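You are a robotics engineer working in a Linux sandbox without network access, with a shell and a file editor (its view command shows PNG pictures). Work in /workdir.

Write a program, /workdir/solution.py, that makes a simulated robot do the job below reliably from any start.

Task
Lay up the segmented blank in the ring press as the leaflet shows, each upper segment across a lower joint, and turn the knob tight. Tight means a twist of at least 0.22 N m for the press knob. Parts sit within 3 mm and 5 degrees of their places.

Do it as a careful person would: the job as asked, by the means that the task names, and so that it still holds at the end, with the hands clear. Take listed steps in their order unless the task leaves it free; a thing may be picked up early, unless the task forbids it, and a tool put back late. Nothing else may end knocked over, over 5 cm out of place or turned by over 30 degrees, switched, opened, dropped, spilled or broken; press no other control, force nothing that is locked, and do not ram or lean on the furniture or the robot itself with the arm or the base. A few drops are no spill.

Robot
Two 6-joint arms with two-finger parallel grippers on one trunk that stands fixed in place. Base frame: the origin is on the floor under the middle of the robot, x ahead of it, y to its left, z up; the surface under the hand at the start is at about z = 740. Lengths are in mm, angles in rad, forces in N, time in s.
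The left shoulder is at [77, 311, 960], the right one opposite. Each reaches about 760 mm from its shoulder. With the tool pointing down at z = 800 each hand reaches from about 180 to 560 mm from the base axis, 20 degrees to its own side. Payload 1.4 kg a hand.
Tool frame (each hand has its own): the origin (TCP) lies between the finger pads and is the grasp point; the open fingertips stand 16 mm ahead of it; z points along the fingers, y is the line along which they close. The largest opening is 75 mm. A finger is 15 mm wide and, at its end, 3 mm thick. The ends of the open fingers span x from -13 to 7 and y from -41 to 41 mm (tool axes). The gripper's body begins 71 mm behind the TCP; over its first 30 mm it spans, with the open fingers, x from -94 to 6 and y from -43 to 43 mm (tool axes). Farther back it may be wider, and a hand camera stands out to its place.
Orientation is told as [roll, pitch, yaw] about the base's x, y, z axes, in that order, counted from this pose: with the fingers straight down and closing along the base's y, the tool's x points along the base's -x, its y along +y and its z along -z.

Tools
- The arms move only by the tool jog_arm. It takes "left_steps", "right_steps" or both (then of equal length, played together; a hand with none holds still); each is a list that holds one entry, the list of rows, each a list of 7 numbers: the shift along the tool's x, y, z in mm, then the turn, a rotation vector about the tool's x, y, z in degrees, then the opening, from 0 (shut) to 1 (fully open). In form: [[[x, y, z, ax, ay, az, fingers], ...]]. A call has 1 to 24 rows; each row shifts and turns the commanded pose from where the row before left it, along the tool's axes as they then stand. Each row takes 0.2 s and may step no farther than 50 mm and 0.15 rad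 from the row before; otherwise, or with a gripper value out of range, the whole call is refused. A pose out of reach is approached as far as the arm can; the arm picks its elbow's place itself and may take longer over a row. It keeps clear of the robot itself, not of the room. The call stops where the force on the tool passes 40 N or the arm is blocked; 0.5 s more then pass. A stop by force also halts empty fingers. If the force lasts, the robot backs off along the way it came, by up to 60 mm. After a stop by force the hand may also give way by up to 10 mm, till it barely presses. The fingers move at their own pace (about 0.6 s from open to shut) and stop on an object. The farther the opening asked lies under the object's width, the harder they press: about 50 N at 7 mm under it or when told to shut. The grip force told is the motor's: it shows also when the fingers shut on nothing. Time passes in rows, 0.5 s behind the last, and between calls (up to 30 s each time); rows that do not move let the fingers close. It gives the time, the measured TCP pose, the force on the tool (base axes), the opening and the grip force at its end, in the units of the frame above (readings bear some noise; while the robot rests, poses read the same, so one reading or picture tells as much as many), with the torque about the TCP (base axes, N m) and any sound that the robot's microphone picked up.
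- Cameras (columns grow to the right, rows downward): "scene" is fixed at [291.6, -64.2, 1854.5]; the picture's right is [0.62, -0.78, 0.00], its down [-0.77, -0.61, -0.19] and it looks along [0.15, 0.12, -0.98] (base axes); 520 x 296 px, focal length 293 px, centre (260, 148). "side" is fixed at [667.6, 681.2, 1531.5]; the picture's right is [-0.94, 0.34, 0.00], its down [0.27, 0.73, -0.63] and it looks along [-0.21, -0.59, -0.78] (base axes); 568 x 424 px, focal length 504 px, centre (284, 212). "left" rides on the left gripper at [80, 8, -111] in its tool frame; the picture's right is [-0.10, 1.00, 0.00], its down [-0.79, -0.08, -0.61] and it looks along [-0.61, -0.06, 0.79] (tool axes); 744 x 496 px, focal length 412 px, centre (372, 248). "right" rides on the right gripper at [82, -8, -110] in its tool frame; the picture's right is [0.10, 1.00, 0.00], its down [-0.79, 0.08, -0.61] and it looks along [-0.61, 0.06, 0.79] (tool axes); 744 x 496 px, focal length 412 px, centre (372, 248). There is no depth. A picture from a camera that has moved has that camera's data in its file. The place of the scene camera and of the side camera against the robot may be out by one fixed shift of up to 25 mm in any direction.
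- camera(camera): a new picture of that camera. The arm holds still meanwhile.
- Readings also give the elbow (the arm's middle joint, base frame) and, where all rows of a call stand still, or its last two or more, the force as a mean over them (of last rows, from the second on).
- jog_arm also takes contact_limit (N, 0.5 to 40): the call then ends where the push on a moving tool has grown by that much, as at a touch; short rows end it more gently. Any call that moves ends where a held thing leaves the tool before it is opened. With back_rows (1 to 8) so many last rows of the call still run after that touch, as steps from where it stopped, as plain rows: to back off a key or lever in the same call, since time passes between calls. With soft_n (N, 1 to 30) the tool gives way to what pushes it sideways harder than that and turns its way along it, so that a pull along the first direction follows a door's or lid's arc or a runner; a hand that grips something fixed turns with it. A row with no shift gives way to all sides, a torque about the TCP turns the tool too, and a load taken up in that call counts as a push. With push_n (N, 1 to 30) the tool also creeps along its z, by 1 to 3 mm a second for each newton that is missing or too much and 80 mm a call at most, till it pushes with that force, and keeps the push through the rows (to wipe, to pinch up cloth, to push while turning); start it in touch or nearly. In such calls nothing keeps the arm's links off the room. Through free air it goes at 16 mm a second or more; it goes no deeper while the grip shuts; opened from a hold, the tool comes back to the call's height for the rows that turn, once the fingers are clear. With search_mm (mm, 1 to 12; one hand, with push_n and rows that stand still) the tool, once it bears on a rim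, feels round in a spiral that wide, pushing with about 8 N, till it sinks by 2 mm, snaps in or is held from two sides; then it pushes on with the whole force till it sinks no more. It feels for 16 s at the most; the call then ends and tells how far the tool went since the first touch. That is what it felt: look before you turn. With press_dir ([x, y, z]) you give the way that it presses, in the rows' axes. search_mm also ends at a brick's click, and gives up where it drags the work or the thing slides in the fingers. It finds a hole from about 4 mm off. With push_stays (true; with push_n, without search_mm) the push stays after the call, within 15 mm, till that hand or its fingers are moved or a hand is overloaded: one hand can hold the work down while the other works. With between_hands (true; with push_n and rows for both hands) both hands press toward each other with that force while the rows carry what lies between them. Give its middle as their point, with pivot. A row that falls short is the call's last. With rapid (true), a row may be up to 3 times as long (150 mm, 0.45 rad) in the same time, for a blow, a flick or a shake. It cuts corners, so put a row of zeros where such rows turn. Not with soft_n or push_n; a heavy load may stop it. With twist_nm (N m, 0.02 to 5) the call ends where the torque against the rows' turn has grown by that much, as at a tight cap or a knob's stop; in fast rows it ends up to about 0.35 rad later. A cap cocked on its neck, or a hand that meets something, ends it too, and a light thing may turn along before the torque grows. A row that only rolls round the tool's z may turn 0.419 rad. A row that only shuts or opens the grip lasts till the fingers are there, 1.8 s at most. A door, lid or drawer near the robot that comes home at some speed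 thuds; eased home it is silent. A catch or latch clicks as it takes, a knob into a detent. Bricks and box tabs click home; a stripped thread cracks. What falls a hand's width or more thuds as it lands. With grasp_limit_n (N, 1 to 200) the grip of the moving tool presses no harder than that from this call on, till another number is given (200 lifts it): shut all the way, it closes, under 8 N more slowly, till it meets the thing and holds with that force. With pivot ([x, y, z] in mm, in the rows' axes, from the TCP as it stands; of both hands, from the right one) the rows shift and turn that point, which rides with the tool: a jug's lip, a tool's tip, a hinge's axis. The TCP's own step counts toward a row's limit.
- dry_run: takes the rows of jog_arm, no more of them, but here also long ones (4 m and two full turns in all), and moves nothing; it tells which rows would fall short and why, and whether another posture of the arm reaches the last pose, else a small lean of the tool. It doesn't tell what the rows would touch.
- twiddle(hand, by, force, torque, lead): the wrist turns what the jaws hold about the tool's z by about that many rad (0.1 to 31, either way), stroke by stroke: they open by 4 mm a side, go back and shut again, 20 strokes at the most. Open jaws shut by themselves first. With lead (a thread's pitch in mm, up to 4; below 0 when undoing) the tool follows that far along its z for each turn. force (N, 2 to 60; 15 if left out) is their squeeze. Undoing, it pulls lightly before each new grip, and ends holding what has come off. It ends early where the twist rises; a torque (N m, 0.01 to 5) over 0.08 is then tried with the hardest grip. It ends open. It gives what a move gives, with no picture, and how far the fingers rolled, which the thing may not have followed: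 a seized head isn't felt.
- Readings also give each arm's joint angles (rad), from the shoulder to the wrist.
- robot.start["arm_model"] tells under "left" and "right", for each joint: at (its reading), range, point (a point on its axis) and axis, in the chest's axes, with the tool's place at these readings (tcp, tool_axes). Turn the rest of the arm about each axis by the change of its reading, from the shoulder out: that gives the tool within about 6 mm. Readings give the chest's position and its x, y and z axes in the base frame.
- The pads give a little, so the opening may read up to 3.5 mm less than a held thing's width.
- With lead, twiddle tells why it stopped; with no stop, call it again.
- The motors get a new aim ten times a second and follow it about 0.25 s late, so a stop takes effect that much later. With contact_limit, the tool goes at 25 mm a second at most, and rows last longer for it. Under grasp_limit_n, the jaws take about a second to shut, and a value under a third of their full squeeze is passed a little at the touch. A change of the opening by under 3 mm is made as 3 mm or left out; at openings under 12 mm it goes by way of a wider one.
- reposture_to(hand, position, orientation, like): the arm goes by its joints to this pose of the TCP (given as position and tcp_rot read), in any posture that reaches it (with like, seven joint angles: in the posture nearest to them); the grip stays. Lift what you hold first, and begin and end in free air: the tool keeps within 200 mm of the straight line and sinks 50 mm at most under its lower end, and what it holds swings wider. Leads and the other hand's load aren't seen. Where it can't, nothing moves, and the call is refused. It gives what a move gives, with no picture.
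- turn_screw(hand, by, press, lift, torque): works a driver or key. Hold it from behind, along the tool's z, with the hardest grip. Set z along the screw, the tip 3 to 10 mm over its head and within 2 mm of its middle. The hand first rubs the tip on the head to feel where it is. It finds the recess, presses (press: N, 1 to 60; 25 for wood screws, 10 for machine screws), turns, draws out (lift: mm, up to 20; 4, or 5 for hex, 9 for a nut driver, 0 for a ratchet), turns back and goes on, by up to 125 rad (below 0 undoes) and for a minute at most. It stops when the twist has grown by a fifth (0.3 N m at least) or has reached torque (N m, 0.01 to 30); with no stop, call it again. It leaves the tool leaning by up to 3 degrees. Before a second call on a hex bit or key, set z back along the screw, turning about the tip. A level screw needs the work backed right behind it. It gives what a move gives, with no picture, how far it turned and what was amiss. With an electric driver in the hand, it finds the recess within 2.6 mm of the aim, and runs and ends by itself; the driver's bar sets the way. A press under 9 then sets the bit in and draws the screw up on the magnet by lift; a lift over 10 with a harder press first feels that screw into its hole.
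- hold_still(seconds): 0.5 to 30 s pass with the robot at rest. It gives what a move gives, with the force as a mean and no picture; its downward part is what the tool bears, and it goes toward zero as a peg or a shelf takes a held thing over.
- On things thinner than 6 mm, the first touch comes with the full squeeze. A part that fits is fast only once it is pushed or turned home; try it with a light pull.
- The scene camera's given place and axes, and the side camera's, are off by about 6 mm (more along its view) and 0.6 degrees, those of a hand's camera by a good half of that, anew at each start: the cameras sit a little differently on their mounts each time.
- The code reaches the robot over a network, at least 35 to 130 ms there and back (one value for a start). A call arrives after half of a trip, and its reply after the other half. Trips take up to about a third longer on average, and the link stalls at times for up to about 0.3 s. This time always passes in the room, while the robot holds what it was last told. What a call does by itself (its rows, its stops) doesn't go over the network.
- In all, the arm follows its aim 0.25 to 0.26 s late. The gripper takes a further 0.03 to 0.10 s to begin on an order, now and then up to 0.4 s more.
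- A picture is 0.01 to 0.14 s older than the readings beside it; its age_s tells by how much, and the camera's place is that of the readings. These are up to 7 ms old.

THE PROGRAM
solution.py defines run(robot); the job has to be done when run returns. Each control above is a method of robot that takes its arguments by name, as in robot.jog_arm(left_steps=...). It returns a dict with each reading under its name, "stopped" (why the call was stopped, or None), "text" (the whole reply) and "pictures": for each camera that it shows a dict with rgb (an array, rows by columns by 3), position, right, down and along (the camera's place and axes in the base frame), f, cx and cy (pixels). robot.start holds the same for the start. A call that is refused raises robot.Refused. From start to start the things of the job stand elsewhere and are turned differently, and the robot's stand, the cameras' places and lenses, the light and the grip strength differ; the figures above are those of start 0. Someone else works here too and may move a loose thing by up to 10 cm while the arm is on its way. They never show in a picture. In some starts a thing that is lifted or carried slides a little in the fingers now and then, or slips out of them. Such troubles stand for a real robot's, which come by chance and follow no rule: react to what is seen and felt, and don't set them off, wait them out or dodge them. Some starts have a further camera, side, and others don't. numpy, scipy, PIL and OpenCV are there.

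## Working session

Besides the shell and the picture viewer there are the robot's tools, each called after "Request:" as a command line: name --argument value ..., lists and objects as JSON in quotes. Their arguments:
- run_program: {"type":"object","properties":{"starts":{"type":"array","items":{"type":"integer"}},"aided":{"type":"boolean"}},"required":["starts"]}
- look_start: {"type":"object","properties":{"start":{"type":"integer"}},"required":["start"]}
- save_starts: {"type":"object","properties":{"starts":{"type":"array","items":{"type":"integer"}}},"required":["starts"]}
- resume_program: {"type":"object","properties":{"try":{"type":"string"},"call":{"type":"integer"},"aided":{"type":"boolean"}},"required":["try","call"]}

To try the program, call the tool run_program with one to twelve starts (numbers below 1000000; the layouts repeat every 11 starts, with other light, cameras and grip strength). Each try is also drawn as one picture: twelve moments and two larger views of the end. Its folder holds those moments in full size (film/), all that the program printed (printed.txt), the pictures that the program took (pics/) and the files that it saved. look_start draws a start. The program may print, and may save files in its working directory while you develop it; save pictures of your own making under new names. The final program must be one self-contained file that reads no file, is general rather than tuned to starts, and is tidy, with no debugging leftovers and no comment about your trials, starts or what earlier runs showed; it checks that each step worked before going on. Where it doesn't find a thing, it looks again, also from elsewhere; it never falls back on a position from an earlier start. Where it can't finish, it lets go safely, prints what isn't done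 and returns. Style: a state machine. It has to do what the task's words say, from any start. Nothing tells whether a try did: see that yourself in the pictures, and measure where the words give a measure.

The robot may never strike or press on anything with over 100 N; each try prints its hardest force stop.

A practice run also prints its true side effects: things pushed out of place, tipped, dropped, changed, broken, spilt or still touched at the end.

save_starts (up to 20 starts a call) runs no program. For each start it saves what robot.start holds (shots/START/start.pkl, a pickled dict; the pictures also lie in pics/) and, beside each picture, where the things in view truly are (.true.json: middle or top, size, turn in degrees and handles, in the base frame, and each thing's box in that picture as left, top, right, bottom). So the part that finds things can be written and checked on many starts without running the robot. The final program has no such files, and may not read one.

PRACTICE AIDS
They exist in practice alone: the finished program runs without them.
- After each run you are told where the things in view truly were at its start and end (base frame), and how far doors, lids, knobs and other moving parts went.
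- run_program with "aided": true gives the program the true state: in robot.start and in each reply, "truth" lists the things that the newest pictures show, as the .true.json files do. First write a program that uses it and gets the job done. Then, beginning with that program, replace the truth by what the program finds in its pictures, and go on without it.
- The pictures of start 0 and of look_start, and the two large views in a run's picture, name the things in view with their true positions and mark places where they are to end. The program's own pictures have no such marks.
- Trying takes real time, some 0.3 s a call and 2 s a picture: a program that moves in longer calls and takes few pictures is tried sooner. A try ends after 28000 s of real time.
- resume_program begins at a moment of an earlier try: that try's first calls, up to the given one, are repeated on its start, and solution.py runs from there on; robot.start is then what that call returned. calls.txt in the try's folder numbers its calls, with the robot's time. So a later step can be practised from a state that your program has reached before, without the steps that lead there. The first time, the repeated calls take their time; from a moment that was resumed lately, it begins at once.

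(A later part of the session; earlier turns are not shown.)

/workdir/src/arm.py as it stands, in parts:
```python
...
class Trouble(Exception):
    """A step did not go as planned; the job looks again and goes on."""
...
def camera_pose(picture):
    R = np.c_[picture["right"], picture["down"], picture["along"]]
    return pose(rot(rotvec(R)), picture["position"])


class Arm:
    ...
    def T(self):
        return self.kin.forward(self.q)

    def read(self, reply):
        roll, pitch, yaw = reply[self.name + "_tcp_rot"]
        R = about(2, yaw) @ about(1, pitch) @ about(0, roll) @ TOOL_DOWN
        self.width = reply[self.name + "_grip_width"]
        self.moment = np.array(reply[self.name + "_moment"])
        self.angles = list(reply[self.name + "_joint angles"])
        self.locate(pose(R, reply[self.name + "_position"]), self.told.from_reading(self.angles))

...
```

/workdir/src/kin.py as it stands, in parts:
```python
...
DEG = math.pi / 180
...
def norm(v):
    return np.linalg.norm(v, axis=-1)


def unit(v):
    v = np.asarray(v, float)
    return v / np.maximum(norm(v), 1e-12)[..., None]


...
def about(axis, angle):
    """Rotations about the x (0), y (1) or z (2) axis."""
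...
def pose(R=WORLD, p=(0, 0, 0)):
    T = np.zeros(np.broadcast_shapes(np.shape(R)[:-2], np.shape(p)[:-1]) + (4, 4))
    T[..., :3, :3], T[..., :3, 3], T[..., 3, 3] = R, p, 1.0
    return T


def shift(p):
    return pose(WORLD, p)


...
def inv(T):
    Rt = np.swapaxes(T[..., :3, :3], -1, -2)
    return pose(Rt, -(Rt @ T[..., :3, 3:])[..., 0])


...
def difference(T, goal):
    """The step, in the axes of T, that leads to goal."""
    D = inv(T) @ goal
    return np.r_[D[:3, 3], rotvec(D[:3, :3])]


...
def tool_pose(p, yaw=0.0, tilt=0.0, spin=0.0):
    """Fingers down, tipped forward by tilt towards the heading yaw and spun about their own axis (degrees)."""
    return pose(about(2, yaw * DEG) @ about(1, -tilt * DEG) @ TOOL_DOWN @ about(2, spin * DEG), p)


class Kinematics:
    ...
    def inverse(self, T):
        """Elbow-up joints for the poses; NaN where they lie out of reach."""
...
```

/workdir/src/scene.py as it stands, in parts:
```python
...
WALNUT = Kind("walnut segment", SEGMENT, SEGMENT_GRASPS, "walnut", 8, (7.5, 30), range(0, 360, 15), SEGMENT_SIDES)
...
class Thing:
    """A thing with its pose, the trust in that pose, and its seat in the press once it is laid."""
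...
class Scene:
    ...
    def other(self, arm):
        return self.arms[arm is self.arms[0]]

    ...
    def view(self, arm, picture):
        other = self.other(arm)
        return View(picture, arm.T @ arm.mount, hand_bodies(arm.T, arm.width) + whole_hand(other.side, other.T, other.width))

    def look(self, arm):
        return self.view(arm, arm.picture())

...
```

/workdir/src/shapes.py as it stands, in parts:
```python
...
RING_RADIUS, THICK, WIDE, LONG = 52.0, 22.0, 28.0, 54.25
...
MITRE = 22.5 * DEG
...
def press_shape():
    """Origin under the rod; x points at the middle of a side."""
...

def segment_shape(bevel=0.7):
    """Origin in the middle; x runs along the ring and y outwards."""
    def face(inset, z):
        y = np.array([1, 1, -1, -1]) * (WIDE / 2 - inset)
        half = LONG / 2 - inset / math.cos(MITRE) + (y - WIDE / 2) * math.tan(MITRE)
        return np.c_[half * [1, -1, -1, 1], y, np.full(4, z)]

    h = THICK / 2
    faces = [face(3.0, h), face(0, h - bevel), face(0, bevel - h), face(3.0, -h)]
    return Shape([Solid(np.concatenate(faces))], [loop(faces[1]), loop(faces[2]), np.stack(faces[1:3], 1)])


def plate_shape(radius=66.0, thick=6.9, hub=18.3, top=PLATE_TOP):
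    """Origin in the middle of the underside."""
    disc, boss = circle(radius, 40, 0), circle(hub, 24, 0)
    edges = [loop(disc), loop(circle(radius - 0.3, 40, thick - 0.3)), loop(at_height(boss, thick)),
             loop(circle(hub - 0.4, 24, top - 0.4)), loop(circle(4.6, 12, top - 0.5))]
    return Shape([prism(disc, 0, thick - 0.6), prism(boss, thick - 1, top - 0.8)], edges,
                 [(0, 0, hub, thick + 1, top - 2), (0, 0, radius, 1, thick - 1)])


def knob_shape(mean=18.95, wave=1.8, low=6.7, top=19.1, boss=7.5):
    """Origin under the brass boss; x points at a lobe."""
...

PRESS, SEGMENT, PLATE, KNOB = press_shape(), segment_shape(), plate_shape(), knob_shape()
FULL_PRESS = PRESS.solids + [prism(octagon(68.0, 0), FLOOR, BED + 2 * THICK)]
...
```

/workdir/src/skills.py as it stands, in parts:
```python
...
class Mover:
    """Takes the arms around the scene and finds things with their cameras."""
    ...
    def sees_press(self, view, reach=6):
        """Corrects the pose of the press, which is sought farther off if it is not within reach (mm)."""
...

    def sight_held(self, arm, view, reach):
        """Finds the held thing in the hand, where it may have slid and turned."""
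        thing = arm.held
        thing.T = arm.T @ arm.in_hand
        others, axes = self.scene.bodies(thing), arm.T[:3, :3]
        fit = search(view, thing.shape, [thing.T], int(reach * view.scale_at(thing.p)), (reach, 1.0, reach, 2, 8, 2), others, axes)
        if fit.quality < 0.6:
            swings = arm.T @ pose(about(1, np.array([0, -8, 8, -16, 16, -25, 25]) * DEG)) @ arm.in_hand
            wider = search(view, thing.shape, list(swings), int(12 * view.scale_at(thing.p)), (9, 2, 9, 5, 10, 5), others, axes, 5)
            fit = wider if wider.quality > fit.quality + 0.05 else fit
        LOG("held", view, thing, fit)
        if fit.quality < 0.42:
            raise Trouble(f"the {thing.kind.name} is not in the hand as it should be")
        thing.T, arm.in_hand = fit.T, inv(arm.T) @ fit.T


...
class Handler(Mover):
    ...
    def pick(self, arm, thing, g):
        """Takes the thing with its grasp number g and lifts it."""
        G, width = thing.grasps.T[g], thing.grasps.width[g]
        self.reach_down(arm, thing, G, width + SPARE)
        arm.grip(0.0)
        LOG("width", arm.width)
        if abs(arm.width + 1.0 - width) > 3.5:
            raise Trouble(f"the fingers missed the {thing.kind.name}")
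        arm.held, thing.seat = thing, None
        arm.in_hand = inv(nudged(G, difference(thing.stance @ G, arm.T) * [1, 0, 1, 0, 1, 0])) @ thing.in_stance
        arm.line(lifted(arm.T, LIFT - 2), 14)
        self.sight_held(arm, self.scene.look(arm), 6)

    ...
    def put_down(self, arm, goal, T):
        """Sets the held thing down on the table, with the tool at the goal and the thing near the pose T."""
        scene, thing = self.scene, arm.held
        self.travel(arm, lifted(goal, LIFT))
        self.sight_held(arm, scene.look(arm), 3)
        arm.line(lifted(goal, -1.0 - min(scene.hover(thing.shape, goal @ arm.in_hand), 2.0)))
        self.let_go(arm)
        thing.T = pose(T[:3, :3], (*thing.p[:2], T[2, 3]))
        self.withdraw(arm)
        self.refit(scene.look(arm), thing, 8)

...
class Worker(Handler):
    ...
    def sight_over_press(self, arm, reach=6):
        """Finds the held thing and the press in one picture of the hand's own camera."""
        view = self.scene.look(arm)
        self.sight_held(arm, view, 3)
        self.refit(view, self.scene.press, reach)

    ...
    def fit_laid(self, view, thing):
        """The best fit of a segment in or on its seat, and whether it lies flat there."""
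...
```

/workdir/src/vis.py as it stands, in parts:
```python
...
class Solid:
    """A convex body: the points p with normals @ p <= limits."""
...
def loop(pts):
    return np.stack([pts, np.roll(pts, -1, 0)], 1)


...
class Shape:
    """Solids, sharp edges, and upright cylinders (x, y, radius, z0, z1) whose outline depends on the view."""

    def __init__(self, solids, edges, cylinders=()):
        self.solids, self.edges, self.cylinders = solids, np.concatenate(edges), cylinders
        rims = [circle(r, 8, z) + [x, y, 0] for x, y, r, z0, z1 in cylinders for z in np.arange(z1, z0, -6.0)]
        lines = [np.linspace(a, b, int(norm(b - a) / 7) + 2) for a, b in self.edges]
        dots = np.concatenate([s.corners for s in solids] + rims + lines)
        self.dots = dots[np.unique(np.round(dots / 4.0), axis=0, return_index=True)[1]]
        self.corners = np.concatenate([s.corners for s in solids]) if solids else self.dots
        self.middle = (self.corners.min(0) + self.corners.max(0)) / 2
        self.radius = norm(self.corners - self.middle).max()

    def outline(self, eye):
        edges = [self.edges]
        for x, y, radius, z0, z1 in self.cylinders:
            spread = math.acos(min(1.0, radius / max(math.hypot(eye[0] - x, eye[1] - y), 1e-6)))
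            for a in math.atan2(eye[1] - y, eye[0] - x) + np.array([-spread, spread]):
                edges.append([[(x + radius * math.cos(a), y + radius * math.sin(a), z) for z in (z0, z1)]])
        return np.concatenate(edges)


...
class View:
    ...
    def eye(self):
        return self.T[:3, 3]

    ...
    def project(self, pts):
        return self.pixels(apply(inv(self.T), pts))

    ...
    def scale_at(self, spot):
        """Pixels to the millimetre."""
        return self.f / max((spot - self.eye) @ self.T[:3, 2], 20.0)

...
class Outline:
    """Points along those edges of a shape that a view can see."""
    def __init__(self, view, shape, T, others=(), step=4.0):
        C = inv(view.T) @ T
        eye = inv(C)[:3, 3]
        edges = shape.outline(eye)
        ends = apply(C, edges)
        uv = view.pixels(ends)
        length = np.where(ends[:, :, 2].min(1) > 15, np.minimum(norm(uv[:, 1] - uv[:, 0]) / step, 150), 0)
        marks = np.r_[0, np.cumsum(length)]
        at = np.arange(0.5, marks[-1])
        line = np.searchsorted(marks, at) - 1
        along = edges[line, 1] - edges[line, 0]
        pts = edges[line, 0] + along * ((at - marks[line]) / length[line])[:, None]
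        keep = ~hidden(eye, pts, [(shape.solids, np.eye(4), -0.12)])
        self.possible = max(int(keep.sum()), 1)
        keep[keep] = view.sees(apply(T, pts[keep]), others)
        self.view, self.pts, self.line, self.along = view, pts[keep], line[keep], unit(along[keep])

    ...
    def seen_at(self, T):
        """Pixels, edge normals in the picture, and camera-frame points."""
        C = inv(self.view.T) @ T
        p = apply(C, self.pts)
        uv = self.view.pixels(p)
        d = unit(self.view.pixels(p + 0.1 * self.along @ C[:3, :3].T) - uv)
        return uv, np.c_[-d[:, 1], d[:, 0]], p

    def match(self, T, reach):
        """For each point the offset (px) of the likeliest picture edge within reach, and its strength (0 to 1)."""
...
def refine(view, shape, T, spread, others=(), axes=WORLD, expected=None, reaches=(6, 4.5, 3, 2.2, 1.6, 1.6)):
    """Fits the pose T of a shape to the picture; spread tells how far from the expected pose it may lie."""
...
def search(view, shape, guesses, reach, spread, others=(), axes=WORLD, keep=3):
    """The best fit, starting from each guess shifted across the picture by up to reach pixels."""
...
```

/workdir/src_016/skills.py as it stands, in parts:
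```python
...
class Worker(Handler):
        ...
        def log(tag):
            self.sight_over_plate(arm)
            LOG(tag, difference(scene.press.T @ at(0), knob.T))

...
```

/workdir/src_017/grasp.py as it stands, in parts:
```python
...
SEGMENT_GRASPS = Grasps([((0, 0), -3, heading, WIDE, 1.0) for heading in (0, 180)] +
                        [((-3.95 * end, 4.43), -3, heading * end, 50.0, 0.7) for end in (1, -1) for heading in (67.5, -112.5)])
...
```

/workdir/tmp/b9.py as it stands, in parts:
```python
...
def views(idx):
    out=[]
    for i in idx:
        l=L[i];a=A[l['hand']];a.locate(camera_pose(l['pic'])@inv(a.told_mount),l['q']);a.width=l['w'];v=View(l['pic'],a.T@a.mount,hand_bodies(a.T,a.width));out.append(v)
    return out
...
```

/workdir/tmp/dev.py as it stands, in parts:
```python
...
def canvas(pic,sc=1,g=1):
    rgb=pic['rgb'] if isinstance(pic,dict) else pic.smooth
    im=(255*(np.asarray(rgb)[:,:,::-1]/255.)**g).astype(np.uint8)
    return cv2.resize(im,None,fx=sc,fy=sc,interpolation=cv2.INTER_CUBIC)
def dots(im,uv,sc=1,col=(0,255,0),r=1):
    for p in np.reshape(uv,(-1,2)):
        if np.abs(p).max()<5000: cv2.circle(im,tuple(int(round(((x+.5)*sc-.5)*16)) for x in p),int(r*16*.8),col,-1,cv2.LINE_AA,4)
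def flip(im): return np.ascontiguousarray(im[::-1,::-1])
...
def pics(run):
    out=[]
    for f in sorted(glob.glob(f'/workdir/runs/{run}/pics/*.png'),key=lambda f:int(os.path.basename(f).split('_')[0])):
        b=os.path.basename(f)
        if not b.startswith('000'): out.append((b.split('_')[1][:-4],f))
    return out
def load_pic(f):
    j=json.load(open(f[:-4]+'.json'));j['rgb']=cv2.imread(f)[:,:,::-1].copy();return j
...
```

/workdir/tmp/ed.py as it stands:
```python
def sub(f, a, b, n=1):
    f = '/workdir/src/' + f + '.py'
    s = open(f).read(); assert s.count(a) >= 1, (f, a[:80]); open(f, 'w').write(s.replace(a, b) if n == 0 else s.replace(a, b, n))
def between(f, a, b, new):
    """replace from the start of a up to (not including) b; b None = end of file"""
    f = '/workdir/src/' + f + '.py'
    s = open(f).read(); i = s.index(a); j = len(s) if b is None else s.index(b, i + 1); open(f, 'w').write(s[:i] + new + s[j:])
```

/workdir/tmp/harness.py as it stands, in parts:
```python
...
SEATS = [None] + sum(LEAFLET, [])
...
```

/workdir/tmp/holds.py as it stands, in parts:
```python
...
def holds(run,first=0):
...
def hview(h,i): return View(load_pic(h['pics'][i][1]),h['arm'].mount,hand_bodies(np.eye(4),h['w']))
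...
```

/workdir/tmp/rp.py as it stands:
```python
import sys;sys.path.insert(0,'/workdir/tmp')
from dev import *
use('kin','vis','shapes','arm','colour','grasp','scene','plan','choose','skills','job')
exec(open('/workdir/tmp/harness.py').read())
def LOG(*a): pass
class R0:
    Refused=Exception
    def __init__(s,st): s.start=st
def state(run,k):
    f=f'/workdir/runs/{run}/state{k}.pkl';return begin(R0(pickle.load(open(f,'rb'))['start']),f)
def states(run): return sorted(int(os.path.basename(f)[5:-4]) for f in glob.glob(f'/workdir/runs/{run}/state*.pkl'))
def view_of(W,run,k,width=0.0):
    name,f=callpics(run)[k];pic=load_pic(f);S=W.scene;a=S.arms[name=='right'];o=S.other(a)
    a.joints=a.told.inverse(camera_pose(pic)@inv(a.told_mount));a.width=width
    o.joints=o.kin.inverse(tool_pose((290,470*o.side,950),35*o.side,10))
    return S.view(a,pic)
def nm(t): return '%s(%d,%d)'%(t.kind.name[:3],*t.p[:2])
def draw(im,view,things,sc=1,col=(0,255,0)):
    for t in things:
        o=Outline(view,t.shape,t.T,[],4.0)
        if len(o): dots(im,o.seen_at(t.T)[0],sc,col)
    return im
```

```bash
cd /workdir && cp -r src src_018 && cd tmp && cat ed.py u1.py && python3 - <<'E'
from ed import *
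sub('../src/vis.py','''    """Solids, sharp edges, and upright cylinders (x, y, radius, z0, z1) whose outline depends on the view."""

    def __init__(self, solids, edges, cylinders=()):
        self.solids, self.edges, self.cylinders = solids, np.concatenate(edges), cylinders
''','''    """Solids, sharp edges, and upright cylinders (x, y, radius, z0, z1) whose outline depends on the view.

    A finer shape may stand in for it in close views.
    """
    CLOSE = 185.0

    def __init__(self, solids, edges, cylinders=(), finer=None):
        self.solids, self.edges, self.cylinders, self.finer = solids, np.concatenate(edges), cylinders, finer
''')
sub('../src/vis.py','''        eye = inv(C)[:3, 3]
        edges = shape.outline(eye)
''','''        eye = inv(C)[:3, 3]
        if shape.finer is not None and norm(eye) < Shape.CLOSE:
            shape = shape.finer
        edges = shape.outline(eye)
''')
between('../src/shapes.py','def segment_shape','def plate_shape','''def segment_shape(bevel=0.8):
    """Origin in the middle; x runs along the ring and y outwards. From afar a bevel looks like one edge."""
    def face(inset, z):
        y = np.array([1, 1, -1, -1]) * (WIDE / 2 - inset)
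        half = LONG / 2 - inset / math.cos(MITRE) + (y - WIDE / 2) * math.tan(MITRE)
        return np.c_[half * [1, -1, -1, 1], y, np.full(4, z)]

    def block(inset):
        return [Solid(np.concatenate(sides + [face(inset, THICK / 2), face(inset, -THICK / 2)]))]

    sides = [face(0, THICK / 2 - bevel), face(0, bevel - THICK / 2)]
    edges = [loop(sides[0]), loop(sides[1]), np.stack(sides, 1)]
    return Shape(block(3.0), edges, finer=Shape(block(bevel), edges + [loop(face(bevel, z)) for z in (THICK / 2, -THICK / 2)]))


''')
E
sed -n 1,50p ../src/shapes.py
```

```text
def sub(f, a, b, n=1):
    f = '/workdir/src/' + f + '.py'
    s = open(f).read(); assert s.count(a) >= 1, (f, a[:80]); open(f, 'w').write(s.replace(a, b) if n == 0 else s.replace(a, b, n))
def between(f, a, b, new):
    """replace from the start of a up to (not including) b; b None = end of file"""
    f = '/workdir/src/' + f + '.py'
    s = open(f).read(); i = s.index(a); j = len(s) if b is None else s.index(b, i + 1); open(f, 'w').write(s[:i] + new + s[j:])
import re,sys,numpy as np
np.set_printoptions(precision=1,suppress=True,linewidth=200)
def vec(s): return np.array([float(x) for x in re.findall(r'-?\d+\.?\d*',s)])
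for run in sys.argv[1:]:
    rel=pk=held=None
    for l in open(f'/workdir/runs/{run}/log.txt'):
        m=re.match(r'\[(\d+) (\d+)s\] (.*)',l)
        if not m: continue
        k,t,x=m.groups()
        if x.startswith('pick'): pk=x.split(']')[1].split()
        if x.startswith('rel '): rel=vec(x[4:]);kk=k
        if x.startswith('LAID map') or x.startswith('LAID pad'):
            v=vec(x[x.index('['):x.index(']')])
            print(run[-2:],kk,pk,'rel',rel,'d',(v-rel)[[0,1,5]])


# --------------------------------------------------------------------------- the things of the job

TABLE_Z, MAT_Z = 740.0, 749.0
MAT_HALF = np.array([152.0, 398.0])
FLOOR, BED, RIM, ROD_TOP = 11.0, 11.7, 17.0, 94.0
RING_RADIUS, THICK, WIDE, LONG = 52.0, 22.0, 28.0, 54.25
PLATE_TOP, PITCH = 29.0, 1.25
MITRE = 22.5 * DEG


def octagon(apothem, z):
    return circle(apothem / math.cos(MITRE), 8, z, MITRE)


def press_shape():
    """Origin under the rod; x points at the middle of a side."""
    outer, trough, island = octagon(88.0, RIM), octagon(66.75, RIM), octagon(37.25, RIM)
    solids = [prism(outer, 0, FLOOR), prism(island, FLOOR - 1, RIM), prism(circle(4.0, 10, 0), FLOOR, ROD_TOP)]
    solids += [prism(np.r_[a, b], FLOOR - 1, RIM) for a, b in zip(loop(outer), loop(trough))]
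    edges = [loop(outer), loop(trough), loop(island), loop(at_height(outer, 0)), loop(at_height(trough, FLOOR)),
             loop(at_height(island, FLOOR)), np.stack([outer, at_height(outer, 0)], 1), loop(circle(3.3, 8, ROD_TOP))]
    return Shape(solids, edges, [(0, 0, 4.0, RIM + 2, ROD_TOP - 7)])


def segment_shape(bevel=0.7):
    """Origin in the middle; x runs along the ring and y outwards."""
    def face(inset, z):
        y = np.array([1, 1, -1, -1]) * (WIDE / 2 - inset)
        half = LONG / 2 - inset / math.cos(MITRE) + (y - WIDE / 2) * math.tan(MITRE)
        return np.c_[half * [1, -1, -1, 1], y, np.full(4, z)]

    h = THICK / 2
    faces = [face(3.0, h), face(0, h - bevel), face(0, bevel - h), face(3.0, -h)]
    return Shape([Solid(np.concatenate(faces))], [loop(faces[1]), loop(faces[2]), np.stack(faces[1:3], 1)])


def plate_shape(radius=66.0, thick=6.9, hub=18.3, top=PLATE_TOP):
    """Origin in the middle of the underside."""
    disc, boss = circle(radius, 40, 0), circle(hub, 24, 0)
    edges = [loop(disc), loop(circle(radius - 0.3, 40, thick - 0.3)), loop(at_height(boss, thick)),
             loop(circle(hub - 0.4, 24, top - 0.4)), loop(circle(4.6, 12, top - 0.5))]
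    return Shape([prism(disc, 0, thick - 0.6), prism(boss, thick - 1, top - 0.8)], edges,
                 [(0, 0, hub, thick + 1, top - 2), (0, 0, radius, 1, thick - 1)])


def knob_shape(mean=18.95, wave=1.8, low=6.7, top=19.1, boss=7.5):
    """Origin under the brass boss; x points at a lobe."""
    def star(inset, z):Traceback (most recent call last):
  File "<stdin>", line 2, in <module>
  File "/workdir/tmp/ed.py", line 3, in sub
    s = open(f).read(); assert s.count(a) >= 1, (f, a[:80]); open(f, 'w').write(s.replace(a, b) if n == 0 else s.replace(a, b, n))
        ~~~~^^^
FileNotFoundError: [Errno 2] No such file or directory: '/workdir/src/../src/vis.py.py'
```

```bash
cd /workdir/tmp && python3 - <<'E'
from ed import *
sub('vis','''    """Solids, sharp edges, and upright cylinders (x, y, radius, z0, z1) whose outline depends on the view."""

    def __init__(self, solids, edges, cylinders=()):
        self.solids, self.edges, self.cylinders = solids, np.concatenate(edges), cylinders
''','''    """Solids, sharp edges, and upright cylinders (x, y, radius, z0, z1) whose outline depends on the view.

    A finer shape may stand in for it in close views.
    """
    CLOSE = 185.0

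    def __init__(self, solids, edges, cylinders=(), finer=None):
        self.solids, self.edges, self.cylinders, self.finer = solids, np.concatenate(edges), cylinders, finer
''')
sub('vis','''        eye = inv(C)[:3, 3]
        edges = shape.outline(eye)
''','''        eye = inv(C)[:3, 3]
        if shape.finer is not None and norm(eye) < Shape.CLOSE:
            shape = shape.finer
        edges = shape.outline(eye)
''')
between('shapes','def segment_shape','def plate_shape','''def segment_shape(bevel=0.8):
    """Origin in the middle; x runs along the ring and y outwards. From afar a bevel looks like one edge."""
    def face(inset, z):
        y = np.array([1, 1, -1, -1]) * (WIDE / 2 - inset)
        half = LONG / 2 - inset / math.cos(MITRE) + (y - WIDE / 2) * math.tan(MITRE)
        return np.c_[half * [1, -1, -1, 1], y, np.full(4, z)]

    def block(inset):
        return [Solid(np.concatenate(sides + [face(inset, THICK / 2), face(inset, -THICK / 2)]))]

    sides = [face(0, THICK / 2 - bevel), face(0, bevel - THICK / 2)]
    edges = [loop(sides[0]), loop(sides[1]), np.stack(sides, 1)]
    return Shape(block(3.0), edges, finer=Shape(block(bevel), edges + [loop(face(bevel, z)) for z in (THICK / 2, -THICK / 2)]))


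''')
E
cat > v1.py <<'E'
# laid-fit regression: every "LAID wal" picture, close model on/off
from rp import *
import re
def laids(run):
    L=open(f'/workdir/runs/{run}/log.txt').read().split('\n');num=lambda l:int(l.split()[0][1:]);S=states(run);out=[]
    P=pics(run);c=[int(l.split()[0]) for l in open(f'/workdir/runs/{run}/calls.txt') if 'camera' in l];cp=dict(zip(c[len(c)-len(P):],P))
    for l in L:
        if '] width' in l: w=float(l.split()[-1])
        m=re.match(r'\[(\d+) \d+s\] LAID (wal|map|pad) (\d+) (.*)',l)
        if m:
            k=int(m[1]);out.append(dict(run=run,k=k,kind=m[2],seat=int(m[3]),old=m[4],st=max(s for s in S if s<k),nx=min([s for s in S if s>k],default=None),pic=cp[k],w=w))
    return out
def setup(e):
    W=state(e['run'],e['nx']);S=W.scene;name,f=e['pic'];pic=load_pic(f);a=S.arms[name=='right'];o=S.other(a)
    a.joints=a.told.inverse(camera_pose(pic)@inv(a.told_mount));a.width=e['w']+16
    o.joints=o.kin.inverse(tool_pose((290,470*o.side,950),35*o.side,10));v=S.view(a,pic)
    seat=SEATS[e['seat']];t=min((t for t in S.things if t.kind is seat.kind),key=lambda t:norm(t.p-(S.press.T@seat.T)[:3,3]));t.seat=seat;t.T=S.press.T@seat.T
    W.sees_press(v,6);return W,v,t
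if __name__=='__main__':
    E=[e for r in sys.argv[2:] for e in laids(r) if e['nx']]
    for e in E:
        W,v,t=setup(e);row=[]
        for close in (0,185):
            Shape.CLOSE=close;got=[]
            def LOG(tag,*a):
                if tag=='fits': got.extend(a)
            W.fit_laid(v,t);f=lambda x:' '.join('%4.1f'%y for y in np.r_[x[:3],x[3:]/DEG])
            row.append('%.2f x%4.1f| %.2f %s'%(got[0],got[1][0],got[2],f(got[3])))
        print(e['run'][1:3]+e['run'][9:],e['k'],e['kind'][0],e['seat'],e['old'][-5:],'||'.join(row),flush=True)
E
(python3 v1.py x 017_start21 017_start13 > /tmp/a.txt &  python3 v1.py x 017_start14 017_start17 > /tmp/b.txt; wait); grep -h " w " /tmp/a.txt /tmp/b.txt
```

```text
Traceback (most recent call last):
  File "/workdir/tmp/v1.py", line 28, in <module>
    row.append('%.2f x%4.1f| %.2f %s'%(got[0],got[1][0],got[2],f(got[3])))
                                       ~~~^^^
IndexError: list index out of range
Traceback (most recent call last):
  File "/workdir/tmp/v1.py", line 28, in <module>
    row.append('%.2f x%4.1f| %.2f %s'%(got[0],got[1][0],got[2],f(got[3])))
                                       ~~~^^^
IndexError: list index out of range
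```

```bash
cd /workdir/tmp && sed -i 's/            W.fit_laid(v,t);f=/            import rp;rp.LOG=LOG;W.fit_laid(v,t);f=/' v1.py && export OMP_NUM_THREADS=1 OPENBLAS_NUM_THREADS=1 && (python3 v1.py x 017_start21 017_start13 > /tmp/a.txt &  python3 v1.py x 017_start14 017_start17 > /tmp/b.txt; wait); grep -h " w " /tmp/a.txt /tmp/b.txt
```

```text
1721 155 w 1 False 0.25 x 0.2| 0.78  0.4  0.2  2.4 -13.4 -0.6  0.4||0.24 x 0.7| 0.67  0.6  0.2  2.1 -13.6  0.0  0.5
1721 208 w 1  True 0.64 x-1.5| 0.58 -0.5  0.0  0.8 -1.1 -3.4  0.5||0.70 x-2.2| 0.61 -0.4  0.1  0.4  0.3 -2.3  0.5
1721 230 w 2  True 0.80 x-0.6| 0.77 -0.8  0.7  0.4  0.1 -0.2 -0.2||0.75 x-0.2| 0.75 -0.3  0.7 -0.2  0.2  0.3 -0.0
1721 261 w 3  True 0.79 x-0.9| 0.75 -1.2  0.3  0.3  0.3  0.0 -0.3||0.77 x-0.7| 0.77 -0.6  0.3 -0.3  0.1  0.4 -0.2
1721 287 w 4  True 0.78 x-0.4| 0.77 -0.5 -0.1  0.4  0.3 -0.1 -0.1||0.80 x-0.1| 0.80 -0.0 -0.2 -0.2  0.0  0.1 -0.4
1721 321 w 8  True 0.83 x 2.3| 0.81  2.3 -0.4  0.1 -0.4  0.3  0.4||0.81 x 2.0| 0.81  1.9 -0.3 -0.3 -0.1 -0.2  0.3
1721 353 w 5  True 0.66 x 0.8| 0.68  0.1 -0.6  1.3 -0.2 -0.4  0.0||0.84 x-0.3| 0.73 -2.7 -0.0  2.3  0.0 -1.3  0.1
1721 385 w 7  True 0.85 x 1.3| 0.75  4.0 -0.0  2.7  0.3  1.6  0.5||0.82 x 1.0| 0.74  3.2  0.1  2.0  0.2  1.4  0.4
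1721 426 w 6  True 0.77 x 1.1| 0.76 -1.2 -0.4  0.5  0.5  1.5  0.1||0.76 x 0.6| 0.69 -0.5 -0.4  0.1  0.5  2.7  0.1
1713 138 w 1  True 0.65 x-1.4| 0.51 -1.3 -0.1 -0.3 -0.8 -2.4 -1.0||0.63 x-0.8| 0.63 -0.8 -0.0 -0.2  0.1  0.1 -0.4
1713 161 w 2  True 0.74 x 0.0| 0.69 -2.2  0.1  2.2 -0.4 -1.5 -0.2||0.70 x 0.1| 0.66 -2.2  0.4  2.0  0.1 -1.2  0.3
1713 185 w 3  True 0.74 x-0.4| 0.75 -0.8  0.2  0.1  0.3 -0.0 -0.6||0.72 x-0.6| 0.72 -0.4  0.2 -0.3  0.1  0.3 -0.6
1713 210 w 4  True 0.70 x-1.3| 0.74 -2.8 -0.5  1.8 -0.2 -1.3 -0.9||0.73 x-0.8| 0.71 -0.7  0.5 -0.2  0.2  0.2  0.1
1713 233 w 5  True 0.88 x-0.7| 0.83  1.3 -0.4 -0.1 -1.7  2.8  0.3||0.53 x 2.0| 0.56  1.5 -0.3 -0.1 -1.0  1.9  0.2
1713 258 w 6  True 0.89 x-0.5| 0.88 -0.5  0.3 -0.1 -0.2  0.3  0.4||0.64 x-0.3| 0.70 -0.2  0.3 -0.1 -0.2 -0.1  0.2
1713 282 w 7  True 0.81 x 1.1| 0.82 -0.1  0.1 -0.1 -0.4 -1.0  0.9||0.66 x 0.8| 0.68  1.4  0.2  0.0  0.3 -0.2  0.8
1713 323 w 8  True 0.81 x-0.0| 0.75 -0.7  0.5  0.2 -0.9  2.9  0.2||0.67 x 2.5| 0.61  1.0  0.5  0.2 -0.5  3.7  0.2
1714 347 w 1  True 0.63 x 0.6| 0.67 -0.2 -0.5 -0.1 -0.4 -1.0 -0.0||0.70 x 0.1| 0.71 -0.1 -0.5 -0.2  0.1  0.0 -0.0
1714 370 w 2  True 0.73 x-0.4| 0.74 -0.7  0.0  0.5 -0.2 -0.1  0.2||0.75 x-0.1| 0.75 -0.2  0.2 -0.1  0.1  0.2  0.2
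1714 387 w 3  True 0.69 x-2.5| 0.77 -1.9  0.0 -0.9 -0.5  2.1 -0.7||0.66 x-1.7| 0.66 -2.3  0.2  0.5  0.6 -0.9 -0.4
1714 413 w 4  True 0.69 x-1.0| 0.46  0.1 -1.2 -0.4 -3.2 -5.6 -2.1||0.71 x-0.8| 0.55 -0.6 -0.6 -0.4 -1.6 -0.1 -0.4
1714 434 w 5 False 0.52 x 0.9| 0.86 -0.2 -0.3  2.7 -14.2  0.2  2.2||0.44 x 0.1| 0.84  0.4 -0.3  2.8 -14.3 -0.3  2.0
1714 457 w 5  True 0.89 x 0.3| 0.89  0.3 -0.1  0.2  0.3  0.1  0.2||0.70 x 0.4| 0.71  0.3 -0.1  0.1  0.1 -0.1  0.3
1714 489 w 6  True 0.89 x-0.6| 0.90 -0.0  0.2 -0.2 -0.5  0.4  0.2||0.72 x 0.6| 0.73  0.5  0.3 -0.2  0.1  0.1  0.0
1714 512 w 7  True 0.90 x 0.5| 0.86 -0.7 -0.0  0.2 -0.2 -1.1  0.7||0.61 x 1.3| 0.79  0.5  0.0  0.1 -0.1 -0.2  0.9
1714 539 w 8  True 0.88 x 0.7| 0.78 -0.5  0.5  0.3 -0.7  3.0  0.2||0.68 x 2.5| 0.69  1.2  0.4  0.1 -0.9  4.1  0.3
1717 189 w 1  True 0.58 x 0.1| 0.64 -0.0  0.3 -0.3  0.1 -0.9 -0.4||0.59 x 0.0| 0.61 -1.1  0.4 -0.4  0.7  0.0 -0.3
1717 209 w 2 False 0.31 x-0.2| 0.63 -1.7  0.3  2.7 -14.1 -0.2 -1.2||0.29 x 0.8| 0.66 -1.8  0.4  2.6 -13.9  0.2 -0.9
1717 232 w 2  True 0.80 x-1.4| 0.74 -3.8 -0.2  2.0 -0.4 -1.8 -1.5||0.79 x-1.1| 0.75 -4.0  0.3  2.0  0.4 -1.3 -0.2
1717 251 w 3  True 0.73 x-1.4| 0.70 -2.7 -0.5  1.8 -0.4 -1.6 -1.4||0.71 x-1.2| 0.71 -1.1 -0.4 -0.0 -0.5  0.1 -0.7
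1717 269 w 4 False 0.54 x 0.2| 0.78 -1.3  0.2 -3.2 -3.0  2.8  0.2||0.55 x 0.4| 0.56  0.4 -0.2  0.6 -1.9  0.5  0.1
1717 291 w 4  True 0.70 x-2.7| 0.74 -3.0 -0.6  0.3 -1.0 -0.2 -1.6||0.69 x-1.7| 0.67 -2.3 -0.4 -0.2 -0.9  0.1 -1.3
1717 307 w 5  True 0.88 x-0.1| 0.88 -0.5  0.3 -0.2 -0.5  0.5  0.4||0.56 x 1.1| 0.65 -0.3  0.4 -0.3 -0.1  0.0  0.3
1717 334 w 8  True 0.87 x 0.5| 0.86  0.7  0.6  0.2  0.0  0.3  0.4||0.86 x 0.2| 0.87  0.1  0.6 -0.3  0.0 -0.1  0.3
1717 364 w 6  True 0.81 x-1.2| 0.76 -1.5 -0.6  1.1 -0.2  3.5  0.3||0.76 x-1.1| 0.62 -1.7 -0.6  1.5 -0.7  3.2 -0.2
1717 390 w 7  True 0.87 x-0.1| 0.84 -0.7  0.4  0.6 -0.2  2.8  0.8||0.69 x 0.2| 0.67 -0.5  0.4  0.6 -0.4  2.4  0.7
```

```bash
cd /workdir/tmp && cp ../src_018/vis.py ../src/vis.py && python3 - <<'E'
from ed import *
between('shapes','def segment_shape','def plate_shape','''def segment_shape(bevels, bevel=0.8):
    """Origin in the middle; x runs along the ring and y outwards. Only close views show both edges of the bevels."""
    def face(inset, z):
        y = np.array([1, 1, -1, -1]) * (WIDE / 2 - inset)
        half = LONG / 2 - inset / math.cos(MITRE) + (y - WIDE / 2) * math.tan(MITRE)
        return np.c_[half * [1, -1, -1, 1], y, np.full(4, z)]

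    sides = [face(0, THICK / 2 - bevel), face(0, bevel - THICK / 2)]
    flats = [face(bevel if bevels else 3.0, z) for z in (THICK / 2, -THICK / 2)]
    return Shape([Solid(np.concatenate(sides + flats))], [*map(loop, sides + flats * bevels), np.stack(sides, 1)])


''')
sub('shapes','PRESS, SEGMENT, PLATE, KNOB = press_shape(), segment_shape(), plate_shape(), knob_shape()','PRESS, PLATE, KNOB = press_shape(), plate_shape(), knob_shape()\nSEGMENT, HELD_SEGMENT = segment_shape(False), segment_shape(True)')
between('skills','    def sight_held','\n\n# ------','''    def sight_held(self, arm, view, first=False):
        """Finds the held thing in the hand, where it may have slid and turned since it was last seen."""
        thing = arm.held
        thing.T = arm.T @ arm.in_hand
        shape, others, axes = HELD_SEGMENT if thing.shape is SEGMENT else thing.shape, self.scene.bodies(thing), arm.T[:3, :3]

        def sought(swings, depths, reach):
            ray, pixels = unit(thing.p - view.eye), int(reach * view.scale_at(thing.p))
            guesses = [arm.T @ pose(about(1, swing * DEG)) @ arm.in_hand for swing in swings]
            guesses += [shift(ray * depth) @ thing.T for depth in depths]
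            return search(view, shape, guesses, pixels, (reach, 1.0, reach, 2, 8, 2), others, axes, 6)

        fit = refine(view, shape, thing.T, (1.5, 0.5, 1.5, 1, 2, 1), others, axes, reaches=(2.2, 1.6, 1.6, 1.6))
        afresh = sought((0, -3, 3), (-2.5, 2.5), 6)
        if afresh.quality > fit.quality + (0.0 if first else 0.06):
            fit = afresh
        if fit.quality < 0.55:
            wider = sought((0, -8, 8, -16, 16, -25, 25), (-6, 6), 12)
            fit = wider if wider.quality > fit.quality + 0.05 else fit
        LOG("held", view, thing, fit)
        if fit.quality < 0.4:
            raise Trouble(f"the {thing.kind.name} is not in the hand as it should be")
        thing.T, arm.in_hand = fit.T, inv(arm.T) @ fit.T
''')
sub('skills','self.sight_held(arm, self.scene.look(arm), 6)','self.sight_held(arm, self.scene.look(arm), first=True)')
sub('skills','self.sight_held(arm, scene.look(arm), 3)','self.sight_held(arm, scene.look(arm))',0)
sub('skills','self.sight_held(arm, view, 3)','self.sight_held(arm, view)',0)
E
cat > v2.py <<'E'
from holds import *
import rp
H=holds('017_start21')+holds('017_start13')+holds('017_start17')+holds('017_start14')+holds('018_start21')
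H=H[int(sys.argv[1])::2];t0=time.time();n=0
class S0:
    def bodies(s,*a): return []
class A0: T=np.eye(4)
for h in H:
    G=SEGMENT_GRASPS.T[h['g']];W=Mover.__new__(Mover);W.scene=S0();a=A0();a.in_hand=inv(G);a.held=Thing(WALNUT,np.eye(4));Q=[];P=[]
    rp.LOG=lambda t,v,th,f:Q.append(f.quality)
    for i in range(min(7,len(h['pics']))):
        try: W.sight_held(a,hview(h,i),i==0);n+=1
        except Trouble: pass
        d=difference(np.eye(4),a.in_hand@G);d[3:]/=DEG;P.append(d)
    P=np.array(P);print(h['run'][1:3]+h['run'][9:],h['k'],h['kind'],h['g'],'q %.2f %.2f'%(min(Q),max(Q)),'first',P[0].round(1),'jump %.1f %.1f'%(np.abs(np.diff(P[:,:3],axis=0)).max(),np.abs(np.diff(P[:,3:],axis=0)).max()),flush=True)
print((time.time()-t0)/n)
E
export OMP_NUM_THREADS=1 OPENBLAS_NUM_THREADS=1; (python3 v2.py 0 > /tmp/a.txt & python3 v2.py 1 > /tmp/b.txt; wait); tail -qn1 /tmp/a.txt; cat /tmp/a.txt /tmp/b.txt | wc -l;  cat /tmp/a.txt /tmp/b.txt | awk '$(NF-1)>0.5 || $6<0.6' | cut -c1-120
```

```text
0.09184829935883031
179
1721 156 wal 9 q 0.77 0.82 first [-3.9 -0.4 -1.3 -2.   2.6  1.6] jump 1.9 2.9
1713 211 wal 16 q 0.51 0.81 first [ 0.  -0.1 -1.   0.  -0.1  0. ] jump 0.1 0.2
1713 259 wal 16 q 0.56 0.89 first [ 1.4 -0.1 -0.7 -0.2  0.8 -0. ] jump 5.5 1.9
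1713 297 wal 17 q 0.48 0.77 first [ 0.3 -0.  -0.6  0.8  0.5 -0. ] jump 0.6 0.3
1717 252 wal 11 q 0.56 0.68 first [ 0.9 -0.   1.6 -0.1  1.7  0.2] jump 1.8 8.3
1717 292 wal 16 q 0.55 0.83 first [ 0.5 -0.1 -0.5  0.7 -0.3  0.2] jump 0.2 0.2
1717 437 map 18 q 0.72 0.79 first [-0.4  0.1 -0.7 -0.7 -0.4 -0.6] jump 1.0 1.3
1717 1030 map 15 q 0.76 0.80 first [-1.6  0.   2.6  0.8 -0.7  0.1] jump 0.6 0.4
1714 414 wal 16 q 0.56 0.80 first [-0.3  0.1 -1.1  0.  -0.3  0.3] jump 0.1 0.4
1714 458 wal 16 q 0.58 0.88 first [-0.2  0.1 -1.2  0.5  0.1  0. ] jump 0.1 0.1
1714 513 wal 18 q 0.46 0.76 first [ 4.8 -0.1 -1.9 -0.5 -0.2  1.3] jump 1.0 0.4
1714 620 map 37 q 0.61 0.79 first [-6.2  4.8 -3.8  0.9  0.1  1. ] jump 4.7 1.8
1821 434 wal 6 q 0.56 0.87 first [ 3.3  0.1 -2.7  0.1 -0.8 -0.1] jump 0.4 0.2
0.09184829935883031
1713 234 wal 16 q 0.58 0.82 first [ 0.4 -0.2  0.4 -0.3  0.  -0.2] jump 0.1 0.3
1713 979 map 13 q 0.62 0.73 first [ 1.2 -0.1  3.6 -0.3  0.5 -0.2] jump 0.7 0.3
1717 365 wal 15 q 0.58 0.87 first [-0.6 -0.1  0.4 -0.2 -0.5 -0.2] jump 0.2 0.3
1717 697 map 19 q 0.64 0.76 first [-1.3 -0.3  3.7 -0.8  1.  -0.2] jump 1.0 1.7
1714 435 wal 16 q 0.58 0.80 first [-0.1 -0.3 -2.   0.1 -5.6  0.8] jump 0.6 3.9
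0.09026786388379138
```

```bash
cd /workdir/tmp && cat > v3.py <<'E'
from holds import *
import rp
class S0:
    def bodies(s,*a): return []
class A0: T=np.eye(4)
ims=[]
for run,k in (('017_start13',259),('017_start17',252),('017_start14',620)):
    h=[h for h in holds(run) if h['k']==k][0]
    G=SEGMENT_GRASPS.T[h['g']];W=Mover.__new__(Mover);W.scene=S0();a=A0();a.in_hand=inv(G);a.held=Thing(WALNUT,np.eye(4));Q=[]
    rp.LOG=lambda t,v,th,f:Q.append(f.quality)
    for i in range(4):
        v=hview(h,min(i,len(h['pics'])-1));W.sight_held(a,v,i==0)
        d=difference(np.eye(4),a.in_hand@G);d[3:]/=DEG;print(k,h['pics'][min(i,len(h['pics'])-1)][0],Q[-1],d.round(1))
        im=canvas(v,2,.6);o=Outline(v,HELD_SEGMENT,a.in_hand,[],8.0);dots(im,o.seen_at(a.in_hand)[0],2);c=(v.project(a.in_hand[:3,3])*2).astype(int)
        ims.append(flip(im[c[1]-190:c[1]+190,c[0]-180:c[0]+180]))
cv2.imwrite('m.png',np.vstack([np.hstack(ims[i:i+4]) for i in (0,4,8)]))
E
python3 v3.py
```

```text
259 267 0.8915340594387567 [ 1.4 -0.1 -0.7 -0.2  0.8 -0. ]
259 269 0.8681738006860142 [ 1.4 -0.1 -0.7 -0.2  0.8 -0. ]
259 272 0.8078492684510319 [-2.  -0.2  4.9 -0.5 -1.  -0.7]
259 276 0.5858226974850198 [-2.  -0.2  4.9 -0.4 -1.  -0.6]
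252 258 0.6750733504290072 [ 0.9 -0.   1.6 -0.1  1.7  0.2]
252 260 0.5595119160341266 [ 0.8 -0.1  1.7 -0.2  1.6  0.2]
252 263 0.6298518767456982 [ 0.8 -0.1  1.7  0.   1.2  0.3]
252 267 0.6037748397312954 [ 0.5 -0.6  3.5  0.1 -7.1 -0.2]
620 631 0.6100214358973012 [-6.2  4.8 -3.8  0.9  0.1  1. ]
620 633 0.7809722449394482 [-7.2  0.  -3.5 -0.9  0.6 -0.4]
620 635 0.7835028512854831 [-7.2 -0.  -3.5 -0.7  0.6 -0.2]
620 640 0.7784282355595395 [-7.2 -0.  -3.5 -0.5  0.6 -0.1]
```

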